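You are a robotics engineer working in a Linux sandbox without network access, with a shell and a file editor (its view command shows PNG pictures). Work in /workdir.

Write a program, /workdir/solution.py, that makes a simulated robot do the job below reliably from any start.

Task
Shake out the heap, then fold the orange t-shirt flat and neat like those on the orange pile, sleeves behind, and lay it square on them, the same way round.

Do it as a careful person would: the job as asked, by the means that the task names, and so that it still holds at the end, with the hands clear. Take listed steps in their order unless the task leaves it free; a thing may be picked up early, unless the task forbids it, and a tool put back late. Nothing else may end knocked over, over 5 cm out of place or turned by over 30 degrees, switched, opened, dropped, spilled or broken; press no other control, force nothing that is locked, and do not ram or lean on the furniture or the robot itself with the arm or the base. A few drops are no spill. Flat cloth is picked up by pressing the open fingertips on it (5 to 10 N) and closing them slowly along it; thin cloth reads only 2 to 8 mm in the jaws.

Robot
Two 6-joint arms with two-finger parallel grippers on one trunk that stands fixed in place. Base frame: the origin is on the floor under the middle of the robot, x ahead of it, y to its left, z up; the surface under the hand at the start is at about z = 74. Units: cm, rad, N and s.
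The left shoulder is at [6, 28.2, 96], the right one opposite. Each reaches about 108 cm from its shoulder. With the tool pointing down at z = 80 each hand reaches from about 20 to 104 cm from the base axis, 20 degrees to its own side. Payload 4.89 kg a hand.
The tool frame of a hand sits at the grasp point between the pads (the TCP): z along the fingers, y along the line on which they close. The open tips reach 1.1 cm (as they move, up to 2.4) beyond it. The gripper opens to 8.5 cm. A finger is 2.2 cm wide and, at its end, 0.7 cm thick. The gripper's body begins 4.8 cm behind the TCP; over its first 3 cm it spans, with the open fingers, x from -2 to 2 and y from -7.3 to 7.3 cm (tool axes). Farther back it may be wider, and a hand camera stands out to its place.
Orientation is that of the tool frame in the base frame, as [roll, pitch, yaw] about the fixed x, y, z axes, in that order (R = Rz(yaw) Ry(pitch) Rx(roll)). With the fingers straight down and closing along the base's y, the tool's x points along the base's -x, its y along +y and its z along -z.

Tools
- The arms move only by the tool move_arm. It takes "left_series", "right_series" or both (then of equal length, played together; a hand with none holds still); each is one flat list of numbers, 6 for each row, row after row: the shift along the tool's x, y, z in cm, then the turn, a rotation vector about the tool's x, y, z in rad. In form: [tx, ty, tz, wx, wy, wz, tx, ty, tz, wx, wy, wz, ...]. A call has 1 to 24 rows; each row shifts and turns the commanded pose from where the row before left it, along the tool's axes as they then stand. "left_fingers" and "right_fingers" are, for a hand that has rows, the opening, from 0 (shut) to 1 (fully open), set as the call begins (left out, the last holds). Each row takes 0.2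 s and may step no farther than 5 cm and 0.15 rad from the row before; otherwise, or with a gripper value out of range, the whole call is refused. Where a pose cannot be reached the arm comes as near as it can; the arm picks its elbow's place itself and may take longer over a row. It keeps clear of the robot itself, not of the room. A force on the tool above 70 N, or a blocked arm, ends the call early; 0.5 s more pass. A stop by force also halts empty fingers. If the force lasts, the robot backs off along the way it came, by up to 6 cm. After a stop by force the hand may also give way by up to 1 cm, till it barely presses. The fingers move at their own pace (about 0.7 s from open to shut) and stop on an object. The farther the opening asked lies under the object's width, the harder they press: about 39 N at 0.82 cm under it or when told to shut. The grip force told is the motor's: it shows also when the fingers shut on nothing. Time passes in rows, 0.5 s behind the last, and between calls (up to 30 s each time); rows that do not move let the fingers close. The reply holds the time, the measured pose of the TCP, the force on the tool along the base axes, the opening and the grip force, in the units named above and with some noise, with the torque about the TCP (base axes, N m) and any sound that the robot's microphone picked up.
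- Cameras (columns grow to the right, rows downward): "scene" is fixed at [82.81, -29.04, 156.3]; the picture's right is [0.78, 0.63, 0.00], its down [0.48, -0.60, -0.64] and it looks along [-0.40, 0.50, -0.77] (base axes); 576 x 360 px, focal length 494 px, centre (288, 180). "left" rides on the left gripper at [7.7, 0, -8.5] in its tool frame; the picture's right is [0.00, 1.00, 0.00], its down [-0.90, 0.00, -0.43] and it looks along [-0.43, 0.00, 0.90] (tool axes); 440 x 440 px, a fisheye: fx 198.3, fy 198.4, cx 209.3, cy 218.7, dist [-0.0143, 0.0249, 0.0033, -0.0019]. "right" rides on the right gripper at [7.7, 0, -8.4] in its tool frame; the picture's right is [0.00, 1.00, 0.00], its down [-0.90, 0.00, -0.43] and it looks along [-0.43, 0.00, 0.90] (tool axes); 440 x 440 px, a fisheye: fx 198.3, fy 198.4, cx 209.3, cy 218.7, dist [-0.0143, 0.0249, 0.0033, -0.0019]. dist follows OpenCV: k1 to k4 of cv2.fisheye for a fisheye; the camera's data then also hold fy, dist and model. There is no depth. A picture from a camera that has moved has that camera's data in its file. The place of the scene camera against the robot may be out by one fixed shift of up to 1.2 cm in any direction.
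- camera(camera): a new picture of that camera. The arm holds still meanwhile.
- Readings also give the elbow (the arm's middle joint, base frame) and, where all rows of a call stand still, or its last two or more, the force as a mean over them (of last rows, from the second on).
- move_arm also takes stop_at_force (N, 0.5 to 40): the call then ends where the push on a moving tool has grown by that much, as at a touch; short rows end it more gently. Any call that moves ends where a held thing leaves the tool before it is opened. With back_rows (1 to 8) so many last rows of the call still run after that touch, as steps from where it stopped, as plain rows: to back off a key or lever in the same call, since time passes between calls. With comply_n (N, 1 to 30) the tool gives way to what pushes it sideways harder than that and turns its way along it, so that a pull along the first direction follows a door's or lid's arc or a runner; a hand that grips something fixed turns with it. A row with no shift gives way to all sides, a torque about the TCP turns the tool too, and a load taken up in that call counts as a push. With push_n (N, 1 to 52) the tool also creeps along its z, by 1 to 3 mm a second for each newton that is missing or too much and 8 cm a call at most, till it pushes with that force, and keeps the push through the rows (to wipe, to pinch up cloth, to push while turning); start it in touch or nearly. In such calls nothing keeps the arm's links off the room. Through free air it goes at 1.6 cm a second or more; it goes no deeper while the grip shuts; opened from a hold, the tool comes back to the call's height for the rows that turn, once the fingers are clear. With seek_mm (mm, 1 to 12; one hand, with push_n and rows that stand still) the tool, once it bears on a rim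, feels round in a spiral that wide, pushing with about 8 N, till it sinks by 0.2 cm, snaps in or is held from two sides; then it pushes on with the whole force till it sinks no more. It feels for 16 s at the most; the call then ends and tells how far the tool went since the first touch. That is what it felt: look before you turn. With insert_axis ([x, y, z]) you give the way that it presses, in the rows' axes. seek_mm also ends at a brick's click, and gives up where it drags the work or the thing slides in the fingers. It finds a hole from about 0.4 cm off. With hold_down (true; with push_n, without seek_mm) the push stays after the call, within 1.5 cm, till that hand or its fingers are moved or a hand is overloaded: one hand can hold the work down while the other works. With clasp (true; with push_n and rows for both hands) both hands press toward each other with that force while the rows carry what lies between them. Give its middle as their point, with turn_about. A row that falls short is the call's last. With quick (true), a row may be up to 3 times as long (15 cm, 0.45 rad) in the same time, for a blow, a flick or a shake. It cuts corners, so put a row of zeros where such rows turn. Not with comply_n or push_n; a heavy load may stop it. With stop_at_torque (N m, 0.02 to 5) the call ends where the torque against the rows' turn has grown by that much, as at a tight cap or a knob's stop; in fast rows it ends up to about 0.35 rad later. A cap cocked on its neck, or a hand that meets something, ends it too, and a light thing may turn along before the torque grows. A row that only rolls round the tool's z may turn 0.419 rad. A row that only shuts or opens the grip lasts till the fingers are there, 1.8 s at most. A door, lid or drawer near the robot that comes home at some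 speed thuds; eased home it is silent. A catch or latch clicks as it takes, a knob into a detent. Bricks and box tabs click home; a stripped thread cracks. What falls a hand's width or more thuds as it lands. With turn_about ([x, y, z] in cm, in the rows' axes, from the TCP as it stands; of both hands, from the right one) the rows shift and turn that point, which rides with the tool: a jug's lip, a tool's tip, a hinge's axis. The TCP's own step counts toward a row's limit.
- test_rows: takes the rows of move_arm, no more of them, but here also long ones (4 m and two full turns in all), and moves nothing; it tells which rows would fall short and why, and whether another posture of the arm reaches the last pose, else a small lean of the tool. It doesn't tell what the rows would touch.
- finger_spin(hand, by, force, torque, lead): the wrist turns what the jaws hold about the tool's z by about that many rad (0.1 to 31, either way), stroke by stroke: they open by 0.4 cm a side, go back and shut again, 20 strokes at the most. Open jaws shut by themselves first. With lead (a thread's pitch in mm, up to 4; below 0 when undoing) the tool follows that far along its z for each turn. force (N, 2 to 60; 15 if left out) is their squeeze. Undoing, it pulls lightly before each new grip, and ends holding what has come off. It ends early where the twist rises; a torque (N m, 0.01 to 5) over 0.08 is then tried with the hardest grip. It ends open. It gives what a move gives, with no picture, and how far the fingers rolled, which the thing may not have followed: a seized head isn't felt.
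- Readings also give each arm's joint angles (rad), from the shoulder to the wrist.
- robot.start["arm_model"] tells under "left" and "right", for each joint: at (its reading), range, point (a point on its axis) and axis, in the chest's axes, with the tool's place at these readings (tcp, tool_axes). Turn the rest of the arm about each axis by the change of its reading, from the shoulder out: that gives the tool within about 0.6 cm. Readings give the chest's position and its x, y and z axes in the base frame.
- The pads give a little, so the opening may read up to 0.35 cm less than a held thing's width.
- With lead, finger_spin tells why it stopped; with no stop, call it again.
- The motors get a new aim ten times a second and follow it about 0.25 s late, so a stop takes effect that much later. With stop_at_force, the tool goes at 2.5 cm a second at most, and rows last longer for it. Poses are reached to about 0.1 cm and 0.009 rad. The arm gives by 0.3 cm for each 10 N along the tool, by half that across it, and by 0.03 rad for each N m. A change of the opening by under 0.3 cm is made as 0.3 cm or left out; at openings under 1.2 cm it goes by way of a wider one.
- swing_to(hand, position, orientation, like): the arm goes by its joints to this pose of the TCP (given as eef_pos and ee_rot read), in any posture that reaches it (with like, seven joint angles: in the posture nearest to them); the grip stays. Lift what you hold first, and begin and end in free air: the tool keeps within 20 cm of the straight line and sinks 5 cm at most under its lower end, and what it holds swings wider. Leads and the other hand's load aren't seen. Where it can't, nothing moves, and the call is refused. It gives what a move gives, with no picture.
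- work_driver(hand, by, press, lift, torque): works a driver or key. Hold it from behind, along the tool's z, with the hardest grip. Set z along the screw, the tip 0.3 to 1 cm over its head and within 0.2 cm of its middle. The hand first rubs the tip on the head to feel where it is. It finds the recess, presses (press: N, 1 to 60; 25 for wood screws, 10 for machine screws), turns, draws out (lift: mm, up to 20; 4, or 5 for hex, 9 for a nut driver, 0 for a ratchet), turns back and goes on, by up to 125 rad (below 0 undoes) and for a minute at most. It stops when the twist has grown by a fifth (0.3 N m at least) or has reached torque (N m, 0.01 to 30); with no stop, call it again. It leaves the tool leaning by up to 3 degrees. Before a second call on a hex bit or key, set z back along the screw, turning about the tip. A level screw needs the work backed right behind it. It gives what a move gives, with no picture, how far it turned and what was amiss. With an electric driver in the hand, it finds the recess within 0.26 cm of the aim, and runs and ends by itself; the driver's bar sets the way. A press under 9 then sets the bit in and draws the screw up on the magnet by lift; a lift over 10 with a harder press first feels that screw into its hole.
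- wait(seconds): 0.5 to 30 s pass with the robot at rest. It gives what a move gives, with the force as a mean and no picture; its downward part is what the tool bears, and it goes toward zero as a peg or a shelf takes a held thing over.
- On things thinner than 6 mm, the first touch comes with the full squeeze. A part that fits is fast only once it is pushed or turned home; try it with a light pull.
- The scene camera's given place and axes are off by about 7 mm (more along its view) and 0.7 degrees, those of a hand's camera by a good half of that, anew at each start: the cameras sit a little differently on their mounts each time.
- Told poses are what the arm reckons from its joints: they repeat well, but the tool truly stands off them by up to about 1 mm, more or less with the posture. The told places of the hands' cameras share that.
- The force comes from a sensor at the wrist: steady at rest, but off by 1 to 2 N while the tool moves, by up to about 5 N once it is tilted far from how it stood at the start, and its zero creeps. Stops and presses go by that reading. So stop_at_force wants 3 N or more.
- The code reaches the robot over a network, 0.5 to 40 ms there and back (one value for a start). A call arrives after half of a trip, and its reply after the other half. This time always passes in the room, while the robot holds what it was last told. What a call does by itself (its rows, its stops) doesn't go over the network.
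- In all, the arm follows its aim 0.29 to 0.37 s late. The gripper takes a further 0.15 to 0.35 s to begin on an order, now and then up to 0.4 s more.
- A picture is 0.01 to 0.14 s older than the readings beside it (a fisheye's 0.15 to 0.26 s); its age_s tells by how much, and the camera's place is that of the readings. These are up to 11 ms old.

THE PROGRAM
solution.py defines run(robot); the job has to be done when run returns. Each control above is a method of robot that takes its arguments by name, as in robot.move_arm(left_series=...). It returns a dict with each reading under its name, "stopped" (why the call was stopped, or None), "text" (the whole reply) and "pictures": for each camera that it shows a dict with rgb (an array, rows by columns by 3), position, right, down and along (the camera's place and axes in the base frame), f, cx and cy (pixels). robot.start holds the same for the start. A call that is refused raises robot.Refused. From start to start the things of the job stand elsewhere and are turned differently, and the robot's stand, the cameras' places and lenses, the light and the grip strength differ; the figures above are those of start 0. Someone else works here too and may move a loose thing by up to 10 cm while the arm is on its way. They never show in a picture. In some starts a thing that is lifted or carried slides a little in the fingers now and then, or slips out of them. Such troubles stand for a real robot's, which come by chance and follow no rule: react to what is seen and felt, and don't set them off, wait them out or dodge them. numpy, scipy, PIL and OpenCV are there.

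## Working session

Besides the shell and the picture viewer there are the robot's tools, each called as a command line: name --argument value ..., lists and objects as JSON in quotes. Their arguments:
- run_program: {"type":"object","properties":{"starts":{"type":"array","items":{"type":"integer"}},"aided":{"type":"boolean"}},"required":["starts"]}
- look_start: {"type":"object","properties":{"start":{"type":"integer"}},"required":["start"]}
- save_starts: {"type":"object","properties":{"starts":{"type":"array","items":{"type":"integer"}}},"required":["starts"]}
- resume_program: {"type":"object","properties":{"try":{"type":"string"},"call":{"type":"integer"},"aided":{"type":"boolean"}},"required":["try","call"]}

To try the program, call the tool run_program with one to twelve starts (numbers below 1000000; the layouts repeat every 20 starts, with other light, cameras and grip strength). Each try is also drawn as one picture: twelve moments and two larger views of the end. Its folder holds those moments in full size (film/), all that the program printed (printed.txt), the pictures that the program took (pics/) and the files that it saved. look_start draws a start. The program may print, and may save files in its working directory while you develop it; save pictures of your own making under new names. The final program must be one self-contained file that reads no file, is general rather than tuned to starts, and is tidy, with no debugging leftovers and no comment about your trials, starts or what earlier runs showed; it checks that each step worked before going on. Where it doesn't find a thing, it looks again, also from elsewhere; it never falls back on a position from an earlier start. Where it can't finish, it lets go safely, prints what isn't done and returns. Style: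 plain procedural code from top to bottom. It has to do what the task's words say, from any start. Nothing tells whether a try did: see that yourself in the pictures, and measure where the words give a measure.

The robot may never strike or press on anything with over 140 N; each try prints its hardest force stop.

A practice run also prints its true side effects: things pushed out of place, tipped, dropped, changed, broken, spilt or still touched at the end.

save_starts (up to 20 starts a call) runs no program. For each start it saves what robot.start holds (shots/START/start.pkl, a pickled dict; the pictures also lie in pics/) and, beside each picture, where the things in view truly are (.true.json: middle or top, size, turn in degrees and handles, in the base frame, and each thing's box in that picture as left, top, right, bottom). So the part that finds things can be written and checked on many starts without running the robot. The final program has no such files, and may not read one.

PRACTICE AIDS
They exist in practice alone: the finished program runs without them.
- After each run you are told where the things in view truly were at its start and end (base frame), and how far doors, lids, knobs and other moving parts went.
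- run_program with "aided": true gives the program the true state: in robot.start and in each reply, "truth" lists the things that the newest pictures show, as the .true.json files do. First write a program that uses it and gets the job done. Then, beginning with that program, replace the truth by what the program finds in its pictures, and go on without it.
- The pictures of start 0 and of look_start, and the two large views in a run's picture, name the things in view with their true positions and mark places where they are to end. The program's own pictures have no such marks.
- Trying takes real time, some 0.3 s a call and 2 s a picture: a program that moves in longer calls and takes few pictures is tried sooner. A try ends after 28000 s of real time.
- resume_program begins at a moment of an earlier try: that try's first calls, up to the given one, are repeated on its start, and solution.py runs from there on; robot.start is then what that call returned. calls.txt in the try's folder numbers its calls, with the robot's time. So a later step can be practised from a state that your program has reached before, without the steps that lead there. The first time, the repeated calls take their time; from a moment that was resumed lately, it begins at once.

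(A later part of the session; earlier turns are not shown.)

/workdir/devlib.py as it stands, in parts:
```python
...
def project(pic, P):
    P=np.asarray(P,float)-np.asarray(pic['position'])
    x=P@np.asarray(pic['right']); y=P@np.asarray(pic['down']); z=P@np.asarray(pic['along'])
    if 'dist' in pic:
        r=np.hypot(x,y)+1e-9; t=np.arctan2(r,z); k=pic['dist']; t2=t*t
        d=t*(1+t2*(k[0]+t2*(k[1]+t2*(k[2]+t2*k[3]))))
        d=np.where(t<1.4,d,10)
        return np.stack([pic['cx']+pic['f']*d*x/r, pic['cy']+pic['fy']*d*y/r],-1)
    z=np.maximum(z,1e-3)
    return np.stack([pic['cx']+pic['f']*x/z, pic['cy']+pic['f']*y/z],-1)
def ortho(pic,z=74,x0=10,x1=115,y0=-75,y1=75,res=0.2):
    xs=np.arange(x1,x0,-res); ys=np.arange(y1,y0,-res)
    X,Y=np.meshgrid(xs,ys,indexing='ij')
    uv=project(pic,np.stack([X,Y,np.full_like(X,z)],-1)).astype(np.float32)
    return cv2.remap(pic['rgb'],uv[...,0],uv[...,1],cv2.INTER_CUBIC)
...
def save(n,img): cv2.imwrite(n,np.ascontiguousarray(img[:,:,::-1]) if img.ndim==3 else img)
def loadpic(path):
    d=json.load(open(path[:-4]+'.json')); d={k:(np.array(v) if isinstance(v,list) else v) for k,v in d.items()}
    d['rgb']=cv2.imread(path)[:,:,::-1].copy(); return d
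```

run_program --starts '[0,7,4,13,3,16]' --aided true

```text
start 0: the program ran to its end; ended at 159 s after 109 calls; force stops 0; side effects: none; picture: runs/021_start0/film.png
truly, at the start (base frame, cm): orange t-shirt middle [54.8, 1.5, 77.6], its own corners (two of the hem, then the upper outer ends) [[48.8, 1.3, 74.4], [54.5, 1.8, 74.3], [58.2, -7.8, 74.3], [50.5, 8.6, 74.3]], the middle of its top edge [63.2, 0.1, 74.4], 19% lying open; clamp board middle [58.5, -33.5, 76.9], turned -90.0 degrees; blue clamp bar middle [74.7, -33.5, 74.7], turned -90.0 degrees; black knob nut middle [63.0, -52.7, 74.8], turned 90.0 degrees; yellow napkin middle [57.4, 45.8, 76.1], its own corners [[53.3, 51.2, 74.0], [49.5, 39.9, 75.0], [55.0, 38.0, 74.1], [69.3, 56.1, 74.1]], 26% lying open; round blue block middle [55.0, -53.5, 74.8], turned 90.0 degrees; black knob nut middle [69.5, -52.7, 74.8], turned 90.0 degrees; shallow wooden tray middle [89.2, -34.4, 76.2], turned -94.0 degrees; folded orange t-shirt middle [85.9, 42.6, 77.1], turned -90.0 degrees
truly, at the end (base frame, cm): orange t-shirt middle [84.2, 41.8, 80.1], its own corners (two of the hem, then the upper outer ends) [[93.0, 43.4, 78.4], [88.3, 39.2, 79.0], [84.7, 42.8, 79.7], [87.6, 36.6, 81.9]], the middle of its top edge [96.0, 40.5, 80.6], 23% lying open; folded orange t-shirt middle [85.9, 42.6, 77.1], turned -90.0 degrees; folded orange t-shirt middle [86.9, 42.9, 75.0], turned -93.0 degrees; shallow wooden tray middle [89.2, -34.4, 76.2], turned -94.0 degrees; yellow napkin middle [57.4, 45.8, 76.1], its own corners [[53.3, 51.2, 74.0], [49.5, 39.9, 75.0], [55.0, 38.0, 74.1], [69.3, 56.1, 74.1]], 26% lying open

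start 7: the program ran to its end; ended at 168 s after 109 calls; force stops 0; side effects: none; picture: runs/021_start7/film.png
truly, at the start (base frame, cm): orange t-shirt middle [59.1, 0.5, 77.6], its own corners (two of the hem, then the upper outer ends) [[65.2, 0.7, 74.4], [59.5, 0.2, 74.3], [55.8, 9.8, 74.3], [63.5, -6.6, 74.3]], the middle of its top edge [50.8, 1.9, 74.2], 19% lying open; yellow napkin middle [62.4, 45.8, 76.1], its own corners [[58.3, 51.2, 74.0], [54.5, 39.9, 75.0], [60.0, 38.0, 74.1], [74.3, 56.1, 74.1]], 26% lying open; clamp board middle [63.5, -33.5, 76.9], turned -90.0 degrees; blue clamp bar middle [79.7, -33.5, 74.7], turned -90.0 degrees; folded orange t-shirt middle [91.7, 44.3, 77.1], turned -85.0 degrees; folded orange t-shirt middle [92.9, 45.1, 75.0], turned -88.0 degrees; black knob nut middle [68.0, -52.7, 74.8], turned 90.0 degrees
truly, at the end (base frame, cm): orange t-shirt middle [90.7, 44.6, 80.5], its own corners (two of the hem, then the upper outer ends) [[96.6, 48.8, 78.6], [93.7, 39.0, 78.3], [91.4, 48.0, 81.4], [95.4, 42.7, 81.6]], the middle of its top edge [99.9, 44.1, 78.9], 23% lying open; folded orange t-shirt middle [91.7, 44.3, 77.1], turned -85.0 degrees; folded orange t-shirt middle [92.9, 45.1, 75.0], turned -88.0 degrees; blue clamp bar middle [79.7, -33.5, 74.7], turned -90.0 degrees; yellow napkin middle [62.4, 45.8, 76.1], its own corners [[58.3, 51.2, 74.0], [54.5, 39.9, 75.0], [60.0, 38.0, 74.1], [74.3, 56.1, 74.1]], 26% lying open; shallow wooden tray middle [95.6, -33.7, 76.2], turned -87.0 degrees; clamp board middle [63.5, -33.5, 76.9], turned -90.0 degrees; cream bead middle [67.0, 82.0, 74.9], turned 90.0 degrees

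start 4: the program ran to its end; ended at 213 s after 135 calls; force stops 0; side effects: none; picture: runs/021_start4/film.png
truly, at the start (base frame, cm): orange t-shirt middle [59.1, -4.5, 77.6], its own corners (two of the hem, then the upper outer ends) [[65.3, -4.2, 74.4], [59.5, -4.8, 74.3], [55.8, 4.8, 74.3], [63.5, -11.5, 74.3]], the middle of its top edge [50.8, -3.1, 74.2], 19% lying open; clamp board middle [63.5, -38.5, 76.9], turned -90.0 degrees; yellow napkin middle [62.4, 40.8, 76.1], its own corners [[58.3, 46.2, 74.0], [54.5, 34.9, 75.0], [60.0, 33.0, 74.1], [74.3, 51.1, 74.1]], 26% lying open
truly, at the end (base frame, cm): orange t-shirt middle [85.8, 39.0, 80.0], its own corners (two of the hem, then the upper outer ends) [[92.6, 41.0, 78.5], [90.4, 33.8, 78.3], [87.4, 43.0, 81.1], [90.0, 35.6, 80.2]], the middle of its top edge [96.4, 37.1, 78.3], 25% lying open; folded orange t-shirt middle [88.5, 39.2, 77.1], turned -93.0 degrees; folded orange t-shirt middle [89.5, 39.2, 75.0], turned -96.0 degrees; yellow napkin middle [62.4, 40.8, 76.1], its own corners [[58.3, 46.2, 74.0], [54.5, 34.9, 75.0], [60.0, 33.0, 74.1], [74.3, 51.1, 74.1]], 26% lying open; shallow wooden tray middle [96.1, -41.5, 76.2], turned -93.0 degrees; cream bead middle [67.0, 77.0, 74.9], turned 90.0 degrees

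start 13: the program ran to its end; ended at 157 s after 109 calls; force stops 0; side effects: none; picture: runs/021_start13/film.png
truly, at the start (base frame, cm): orange t-shirt middle [54.1, 0.5, 77.6], its own corners (two of the hem, then the upper outer ends) [[60.2, 0.8, 74.4], [54.5, 0.2, 74.3], [50.8, 9.8, 74.3], [58.5, -6.5, 74.3]], the middle of its top edge [45.8, 1.9, 74.2], 19% lying open; clamp board middle [58.5, -33.5, 76.9], turned -90.0 degrees; blue clamp bar middle [74.7, -33.5, 74.7], turned -90.0 degrees; yellow napkin middle [57.4, 45.8, 76.1], its own corners [[53.3, 51.2, 74.0], [49.5, 39.9, 75.0], [55.0, 38.0, 74.1], [69.3, 56.1, 74.1]], 26% lying open; black knob nut middle [63.0, -52.7, 74.8], turned 90.0 degrees; black knob nut middle [69.5, -52.7, 74.8], turned 90.0 degrees; round blue block middle [55.0, -53.5, 74.8], turned 90.0 degrees; shallow wooden tray middle [89.6, -36.5, 76.2], turned -91.0 degrees
truly, at the end (base frame, cm): orange t-shirt middle [81.8, 47.3, 80.4], its own corners (two of the hem, then the upper outer ends) [[88.8, 51.0, 78.3], [83.2, 48.0, 78.3], [83.1, 50.8, 80.5], [86.3, 44.1, 80.1]], the middle of its top edge [92.4, 47.1, 79.1], 23% lying open; folded orange t-shirt middle [84.5, 46.9, 77.1], turned -82.0 degrees; folded orange t-shirt middle [85.6, 48.0, 75.0], turned -85.0 degrees; blue clamp bar middle [74.7, -33.5, 74.7], turned -90.0 degrees; yellow napkin middle [57.4, 45.8, 76.1], its own corners [[53.3, 51.2, 74.0], [49.5, 39.9, 75.0], [55.0, 38.0, 74.1], [69.3, 56.1, 74.1]], 26% lying open; shallow wooden tray middle [89.6, -36.5, 76.2], turned -91.0 degrees; clamp board middle [58.5, -33.5, 76.9], turned -90.0 degrees; cream bead middle [62.0, 82.0, 74.9], turned 90.0 degrees

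start 3: the program ran to its end; ended at 172 s after 122 calls; force stops 0; side effects: none; picture: runs/021_start3/film.png
truly, at the start (base frame, cm): orange t-shirt middle [59.1, 5.5, 77.6], its own corners (two of the hem, then the upper outer ends) [[65.2, 5.7, 74.4], [59.5, 5.2, 74.3], [55.8, 14.8, 74.3], [63.5, -1.6, 74.3]], the middle of its top edge [50.8, 6.9, 74.2], 19% lying open; yellow napkin middle [62.4, 50.8, 76.1], its own corners [[58.3, 56.2, 74.0], [54.5, 44.9, 75.0], [60.0, 43.0, 74.1], [74.3, 61.1, 74.1]], 26% lying open; clamp board middle [63.5, -28.5, 76.9], turned -90.0 degrees; blue clamp bar middle [79.7, -28.5, 74.7], turned -90.0 degrees
truly, at the end (base frame, cm): orange t-shirt middle [88.2, 49.2, 80.6], its own corners (two of the hem, then the upper outer ends) [[90.9, 50.7, 78.3], [96.1, 47.0, 79.8], [90.0, 52.1, 80.4], [91.4, 45.6, 81.5]], the middle of its top edge [98.9, 48.7, 79.8], 21% lying open; blue clamp bar middle [79.7, -28.5, 74.7], turned -90.0 degrees; folded orange t-shirt middle [90.5, 49.3, 77.1], turned -81.0 degrees; folded orange t-shirt middle [91.6, 50.4, 75.0], turned -83.0 degrees; shallow wooden tray middle [96.8, -28.3, 76.2], turned -92.0 degrees; clamp board middle [63.5, -28.5, 76.9], turned -90.0 degrees; yellow napkin middle [62.4, 50.8, 76.1], its own corners [[58.3, 56.2, 74.0], [54.5, 44.9, 75.0], [60.0, 43.0, 74.1], [74.3, 61.1, 74.1]], 26% lying open; cream bead middle [67.0, 87.0, 74.9], turned 90.0 degrees

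start 16: the program ran to its end; ended at 155 s after 108 calls; force stops 0; side effects: none; picture: runs/021_start16/film.png
truly, at the start (base frame, cm): orange t-shirt middle [59.8, 6.5, 77.6], its own corners (two of the hem, then the upper outer ends) [[53.8, 6.3, 74.4], [59.5, 6.8, 74.3], [63.2, -2.8, 74.3], [55.5, 13.6, 74.3]], the middle of its top edge [68.2, 5.1, 74.4], 19% lying open; yellow napkin middle [62.4, 50.8, 76.1], its own corners [[58.3, 56.2, 74.0], [54.5, 44.9, 75.0], [60.0, 43.0, 74.1], [74.3, 61.1, 74.1]], 26% lying open; clamp board middle [63.5, -28.5, 76.9], turned -90.0 degrees; blue clamp bar middle [79.7, -28.5, 74.7], turned -90.0 degrees
truly, at the end (base frame, cm): orange t-shirt middle [88.1, 47.1, 80.4], its own corners (two of the hem, then the upper outer ends) [[96.3, 49.6, 78.4], [90.0, 45.8, 78.3], [87.4, 47.1, 79.9], [91.1, 42.2, 80.9]], the middle of its top edge [98.6, 48.4, 79.4], 22% lying open; blue clamp bar middle [79.7, -28.5, 74.7], turned -90.0 degrees; folded orange t-shirt middle [89.7, 47.7, 77.1], turned -85.0 degrees; folded orange t-shirt middle [90.9, 48.4, 75.0], turned -88.0 degrees; shallow wooden tray middle [93.9, -28.8, 76.2], turned -91.0 degrees; clamp board middle [63.5, -28.5, 76.9], turned -90.0 degrees; yellow napkin middle [62.4, 50.8, 76.1], its own corners [[58.3, 56.2, 74.0], [54.5, 44.9, 75.0], [60.0, 43.0, 74.1], [74.3, 61.1, 74.1]], 26% lying open
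```

```bash
cd /workdir; cat > res.py <<'E'
"""Per run: top views after side 1, side 2, half fold, and on the pile. usage: res.py runs/021_*"""
import sys, glob, re, cv2, numpy as np
from devlib import *
rows=[]
for d in sys.argv[1:]:
    log=open(d+'/log.txt').read()
    L=sorted(glob.glob(d+'/pics/*_left.png')); R=sorted(glob.glob(d+'/pics/*_right.png'))
    num=lambda f:int(f.split('/')[-1][:3])
    pairs=[l for l in L if any(0<num(r)-num(l)<=2 for r in R) and loadpic(l)['along'][2]<-0.85 and loadpic(l)['position'][0]<66]
    ims=[]
    for f,z,w in zip(pairs[-3:],(75,75.5,76.5),(48,26,26)):
        p=loadpic(f); c=p['position']; yc=c[1]-13
        if w==48: im=ortho(p,z,35,77,yc-25,yc+25,0.14)
        elif z==75.5: im=ortho(p,z,33,75,yc-25,yc+25,0.14)
        else: im=ortho(p,z,34,64,yc-15,yc+15,0.1)
        ims.append(cv2.resize(im,(im.shape[1]*300//im.shape[0],300)))
    m=re.search(r'PILE \[\s*([\d.]+)\s+([\d.]+)',log)
    if m:
        x,y=map(float,m.groups())
        for f in L[-2:]: ims.append(cv2.resize(ortho(loadpic(f),81.5,x-15,x+15,y-15,y+15,0.1),(300,300)))
    im=np.hstack(ims); im=cv2.copyMakeBorder(im,0,2,0,max(0,1620-im.shape[1]),0)[:,:1620]
    cv2.putText(im,d.split('/')[-1],(4,14),0,0.5,(0,255,255),1); rows.append(im)
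save('viz/r.png',np.vstack(rows))
E
python3 res.py runs/021_start{0,7,4,13,3,16}; for s in 0 7 4 13 3 16; do echo == $s; grep -E "variant|fold fit|strip|packet \[|PILE|DONE|SETB|CRASH|MISS|grip [0-9]" runs/021_start$s/log.txt | cut -c1-130; grep -A1 -E "^  (packet t|end)" runs/021_start$s/log.txt | grep -o "top.*" | tr '\n' ' '; grep shut runs/021_start$s/log.txt | grep -o "gap [0-9.]*" | tr '\n' ' '; echo; done
```

```text
== 0
variant (25, 40, 2.5, 6)
  fold fit [ 3.922e+01  2.863e+01 -1.000e-02] misfit 0.09 neck [1.19 9.57] misfit 0.29
  strip (43.317100524902344, 19.796812057495117) hem -21.11 -9.78 9.7 top 21.66 chest [-9.32  9.45]
  packet [49.26  8.98] [-0.01 -1.  ] length 21.9 width 19.4 misfit 0.18 out 0.4
PILE [85.38 42.38] [ 1. -0.] 21.5 18.0 3.4
  grip 5.63
DONE [85.25 42.25] [ 1. -0.] 22.25 19.25 7.0
top 79.7 top 83.3 gap 0.41 gap 0.41 gap 0.33 gap 0.30 gap 0.48 gap 0.44 gap 0.30 gap 0.41 gap 0.63 gap 0.41 
== 7
variant (25, 40, 2.5, 6)
  fold fit [3.909e+01 2.707e+01 3.000e-02] misfit 0.32 neck [-1.71  9.17] misfit 0.48
  strip (41.99999237060547, 18.999996185302734) hem -19.5 -9.25 9.25 top 21.0 chest [-8.25  9.25]
  packet [49.16  9.7 ] [ 0.04 -1.  ] length 21.7 width 18.6 misfit 0.24 out 0.8
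PILE [90.16 43.89] [0.99 0.1 ] 21.59 18.35 3.4
  grip 5.63
DONE [88.89 43.78] [0.99 0.11] 21.61 17.47 8.6
top 82.0 top 84.0 gap 0.64 gap 0.76 gap 0.24 gap 0.24 gap 0.60 gap 0.28 gap 0.28 gap 0.32 gap 0.64 gap 0.60 
== 4
variant (25, 35, 3.5, 9)
  fold fit [39.32 23.9   0.04] misfit 0.25 neck [0.78 9.82] misfit 0.42
  strip (19.79441261291504, 43.7467155456543) hem -21.34 -9.82 9.68 top 21.87 chest [-9.72  9.79]
  packet [51.31  3.97] [ 0.01 -1.  ] length 21.6 width 19.6 misfit 0.11 out 0.1
PILE [87.87 38.56] [ 1.   -0.03] 21.78 18.54 4.0
  grip 5.63
DONE [85.88 38.5 ] [ 1. -0.] 21.0 17.75 8.6
top 79.6 top 83.2 gap 0.48 gap 0.56 gap 0.24 gap 0.24 gap 0.40 gap 0.24 gap 0.40 gap 0.24 gap 0.40 gap 0.36 gap 0.24 gap 0.24 gap 0.64 gap 0.64 
== 13
variant (25, 35, 3.5, 9)
  fold fit [3.960e+01 2.935e+01 2.000e-02] misfit 0.27 neck [0.74 8.81] misfit 0.37
  strip (43.75, 19.0) hem -21.62 -9.5 9.25 top 21.88 chest [-9.25  9.5 ]
  packet [50.12  9.19] [-0. -1.] length 21.2 width 18.9 misfit 0.12 out 0.4
PILE [83.36 46.91] [0.99 0.14] 21.53 18.41 3.6
  grip 5.63
DONE [80.78 47.45] [0.99 0.11] 18.64 16.37 9.2
top 79.5 top 83.6 gap 0.45 gap 0.61 gap 0.19 gap 0.26 gap 0.45 gap 0.51 gap 0.35 gap 0.26 gap 0.38 gap 0.51 
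== 3
variant (40, 50, 4, 8)
  fold fit [3.923e+01 3.287e+01 3.000e-02] misfit 0.12 neck [0.71 8.53] misfit 0.40
  strip (18.701807022094727, 43.65056610107422) hem -21.33 -8.93 9.03 top 21.83 chest [-9.18  9.22]
  packet [50.32 12.87] [ 0.02 -1.  ] length 21.5 width 18.3 misfit 0.12 out 0.0
PILE [89.76 49.57] [0.99 0.16] 21.58 18.35 4.0
  grip 5.63
DONE [86.55 49.38] [0.99 0.14] 17.5 17.11 10.0
top 79.1 top 84.2 gap 0.43 gap 0.49 gap 0.29 gap 0.32 gap 0.32 gap 0.43 gap 0.43 gap 0.43 gap 0.32 gap 0.29 gap 0.52 gap 0.43 
== 16
variant (40, 50, 4, 8)
  fold fit [ 3.854e+01  3.324e+01 -2.000e-02] misfit 0.10 neck [ 1.05 10.92] misfit 0.38
  strip (43.93579864501953, 20.437963485717773) hem -21.3 -9.88 9.5 top 21.97 chest [-9.62  9.69]
  packet [48.97 12.91] [-0.06 -1.  ] length 20.9 width 20.1 misfit 0.22 out 0.4
PILE [89.13 47.49] [0.99 0.1 ] 21.7 18.44 3.6
  grip 5.63
DONE [87.7  46.74] [1.   0.02] 20.37 19.57 8.4
top 79.2 top 83.6 gap 0.48 gap 0.24 gap 0.32 gap 0.29 gap 0.32 gap 0.35 gap 0.35 gap 0.24 gap 0.64 gap 0.45 
```

View /workdir/viz/r.png

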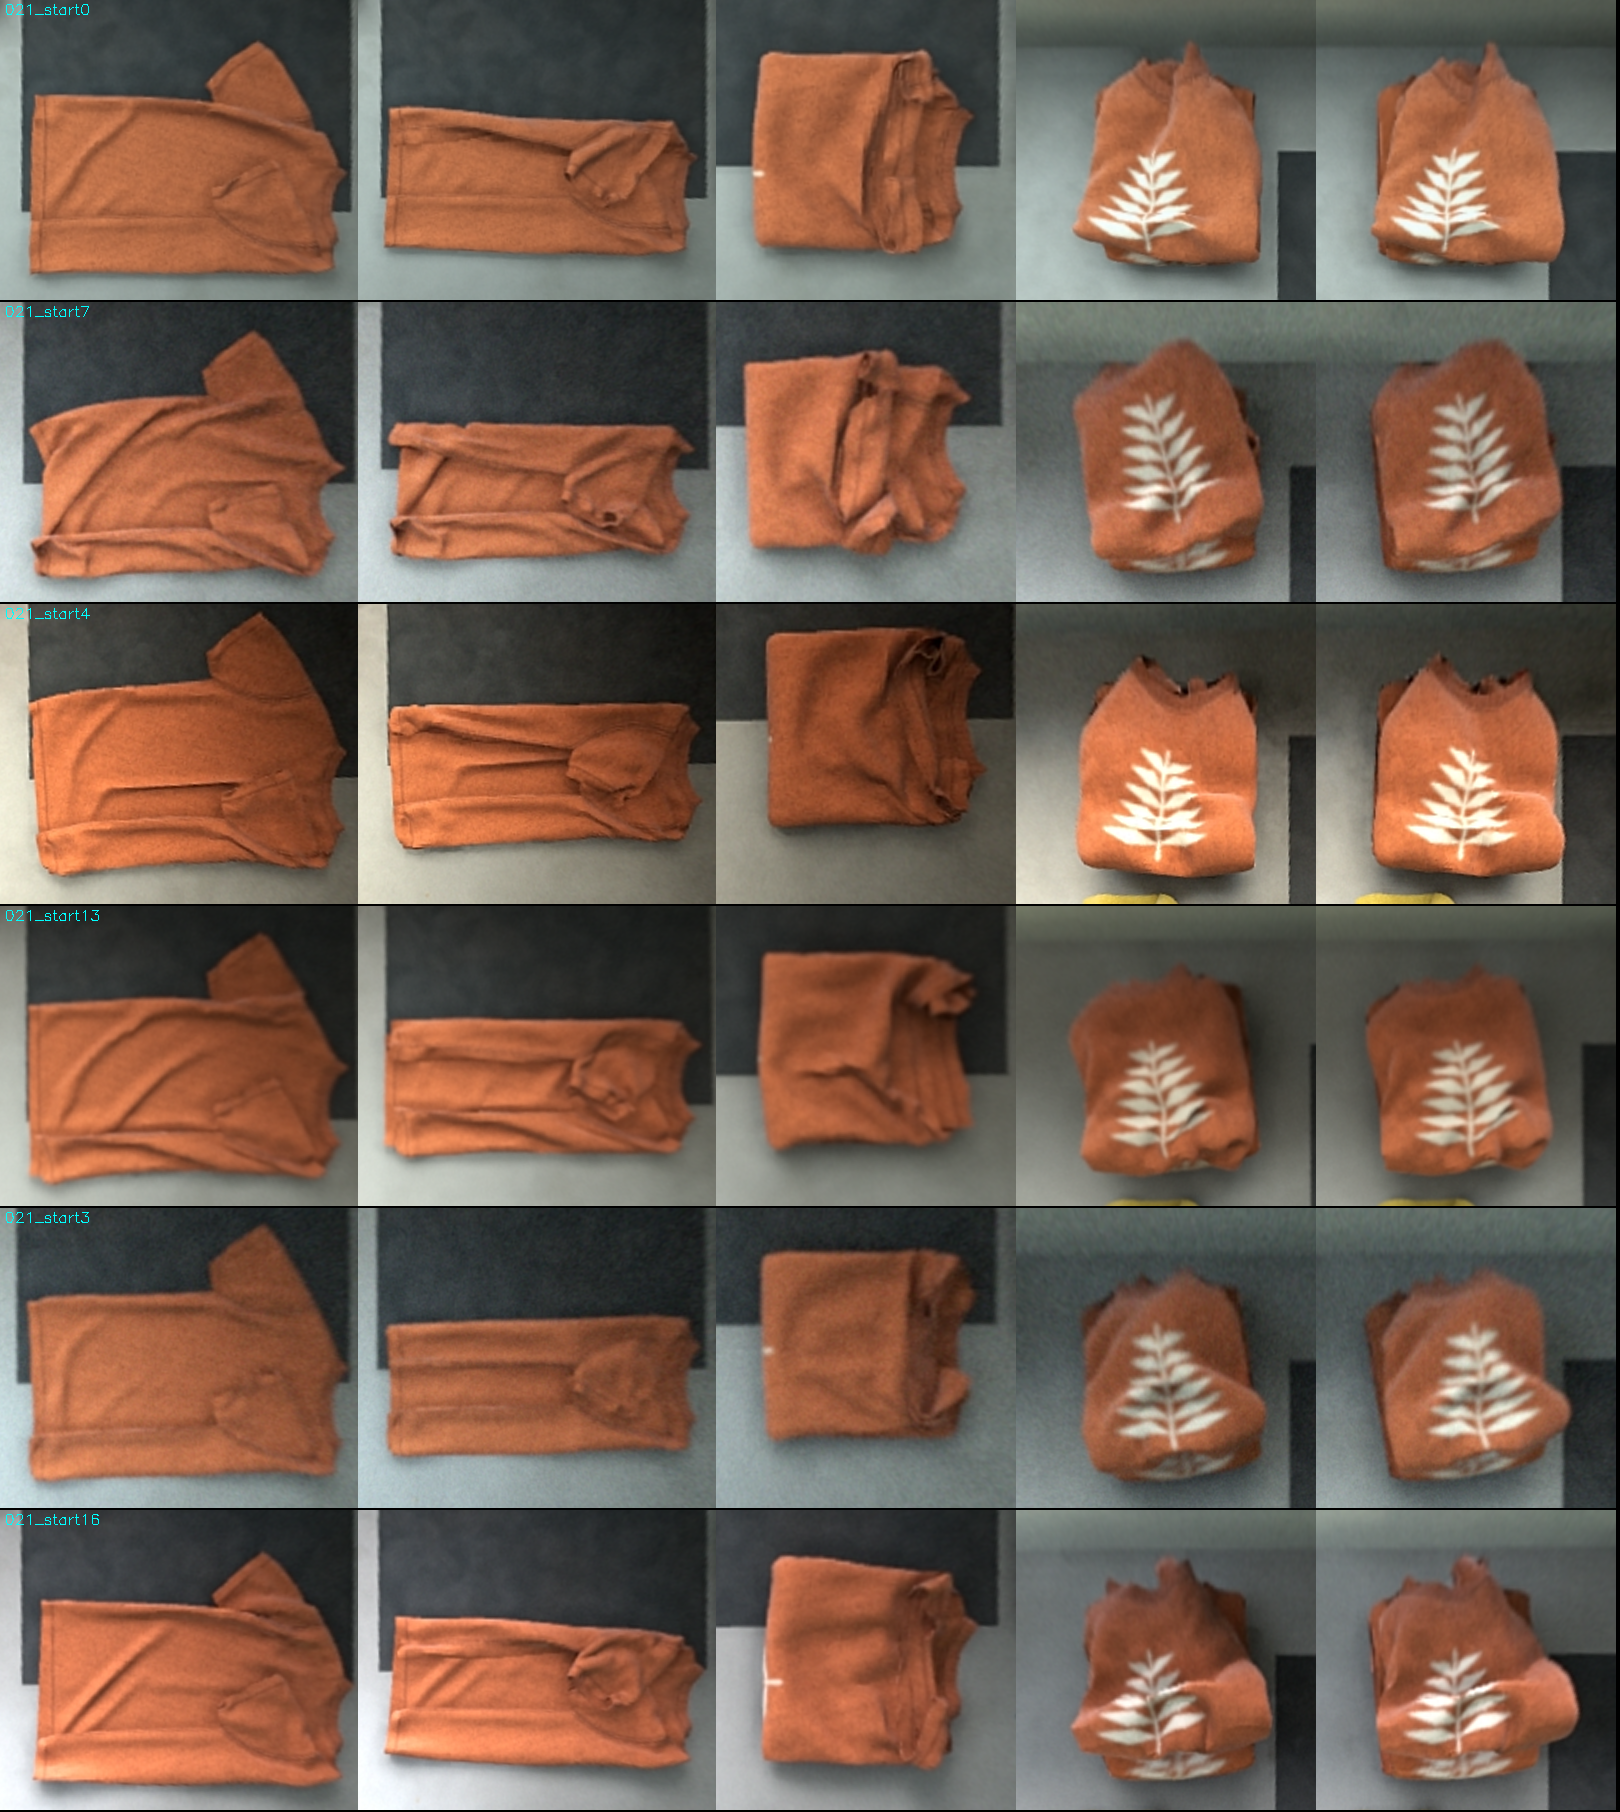

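```bash
cd /workdir && ls && wc -l core.py dev.py m3.py
```

```text
base.py
col.py
core.py
core_v1.py
dev.py
devlib.py
e1.py
e2.py
e3.py
e4.py
e5.py
e6.py
e7.py
kin.py
m1.py
m2.py
m3.py
m4.py
m5.py
mock.py
ov.py
pics
res.py
runs
sheet.py
shots
solution.py
start0
t1.py
t2.py
t3.py
t4.py
t5.py
viz
zoom.py
  724 core.py
   29 dev.py
   54 m3.py
  807 total
```

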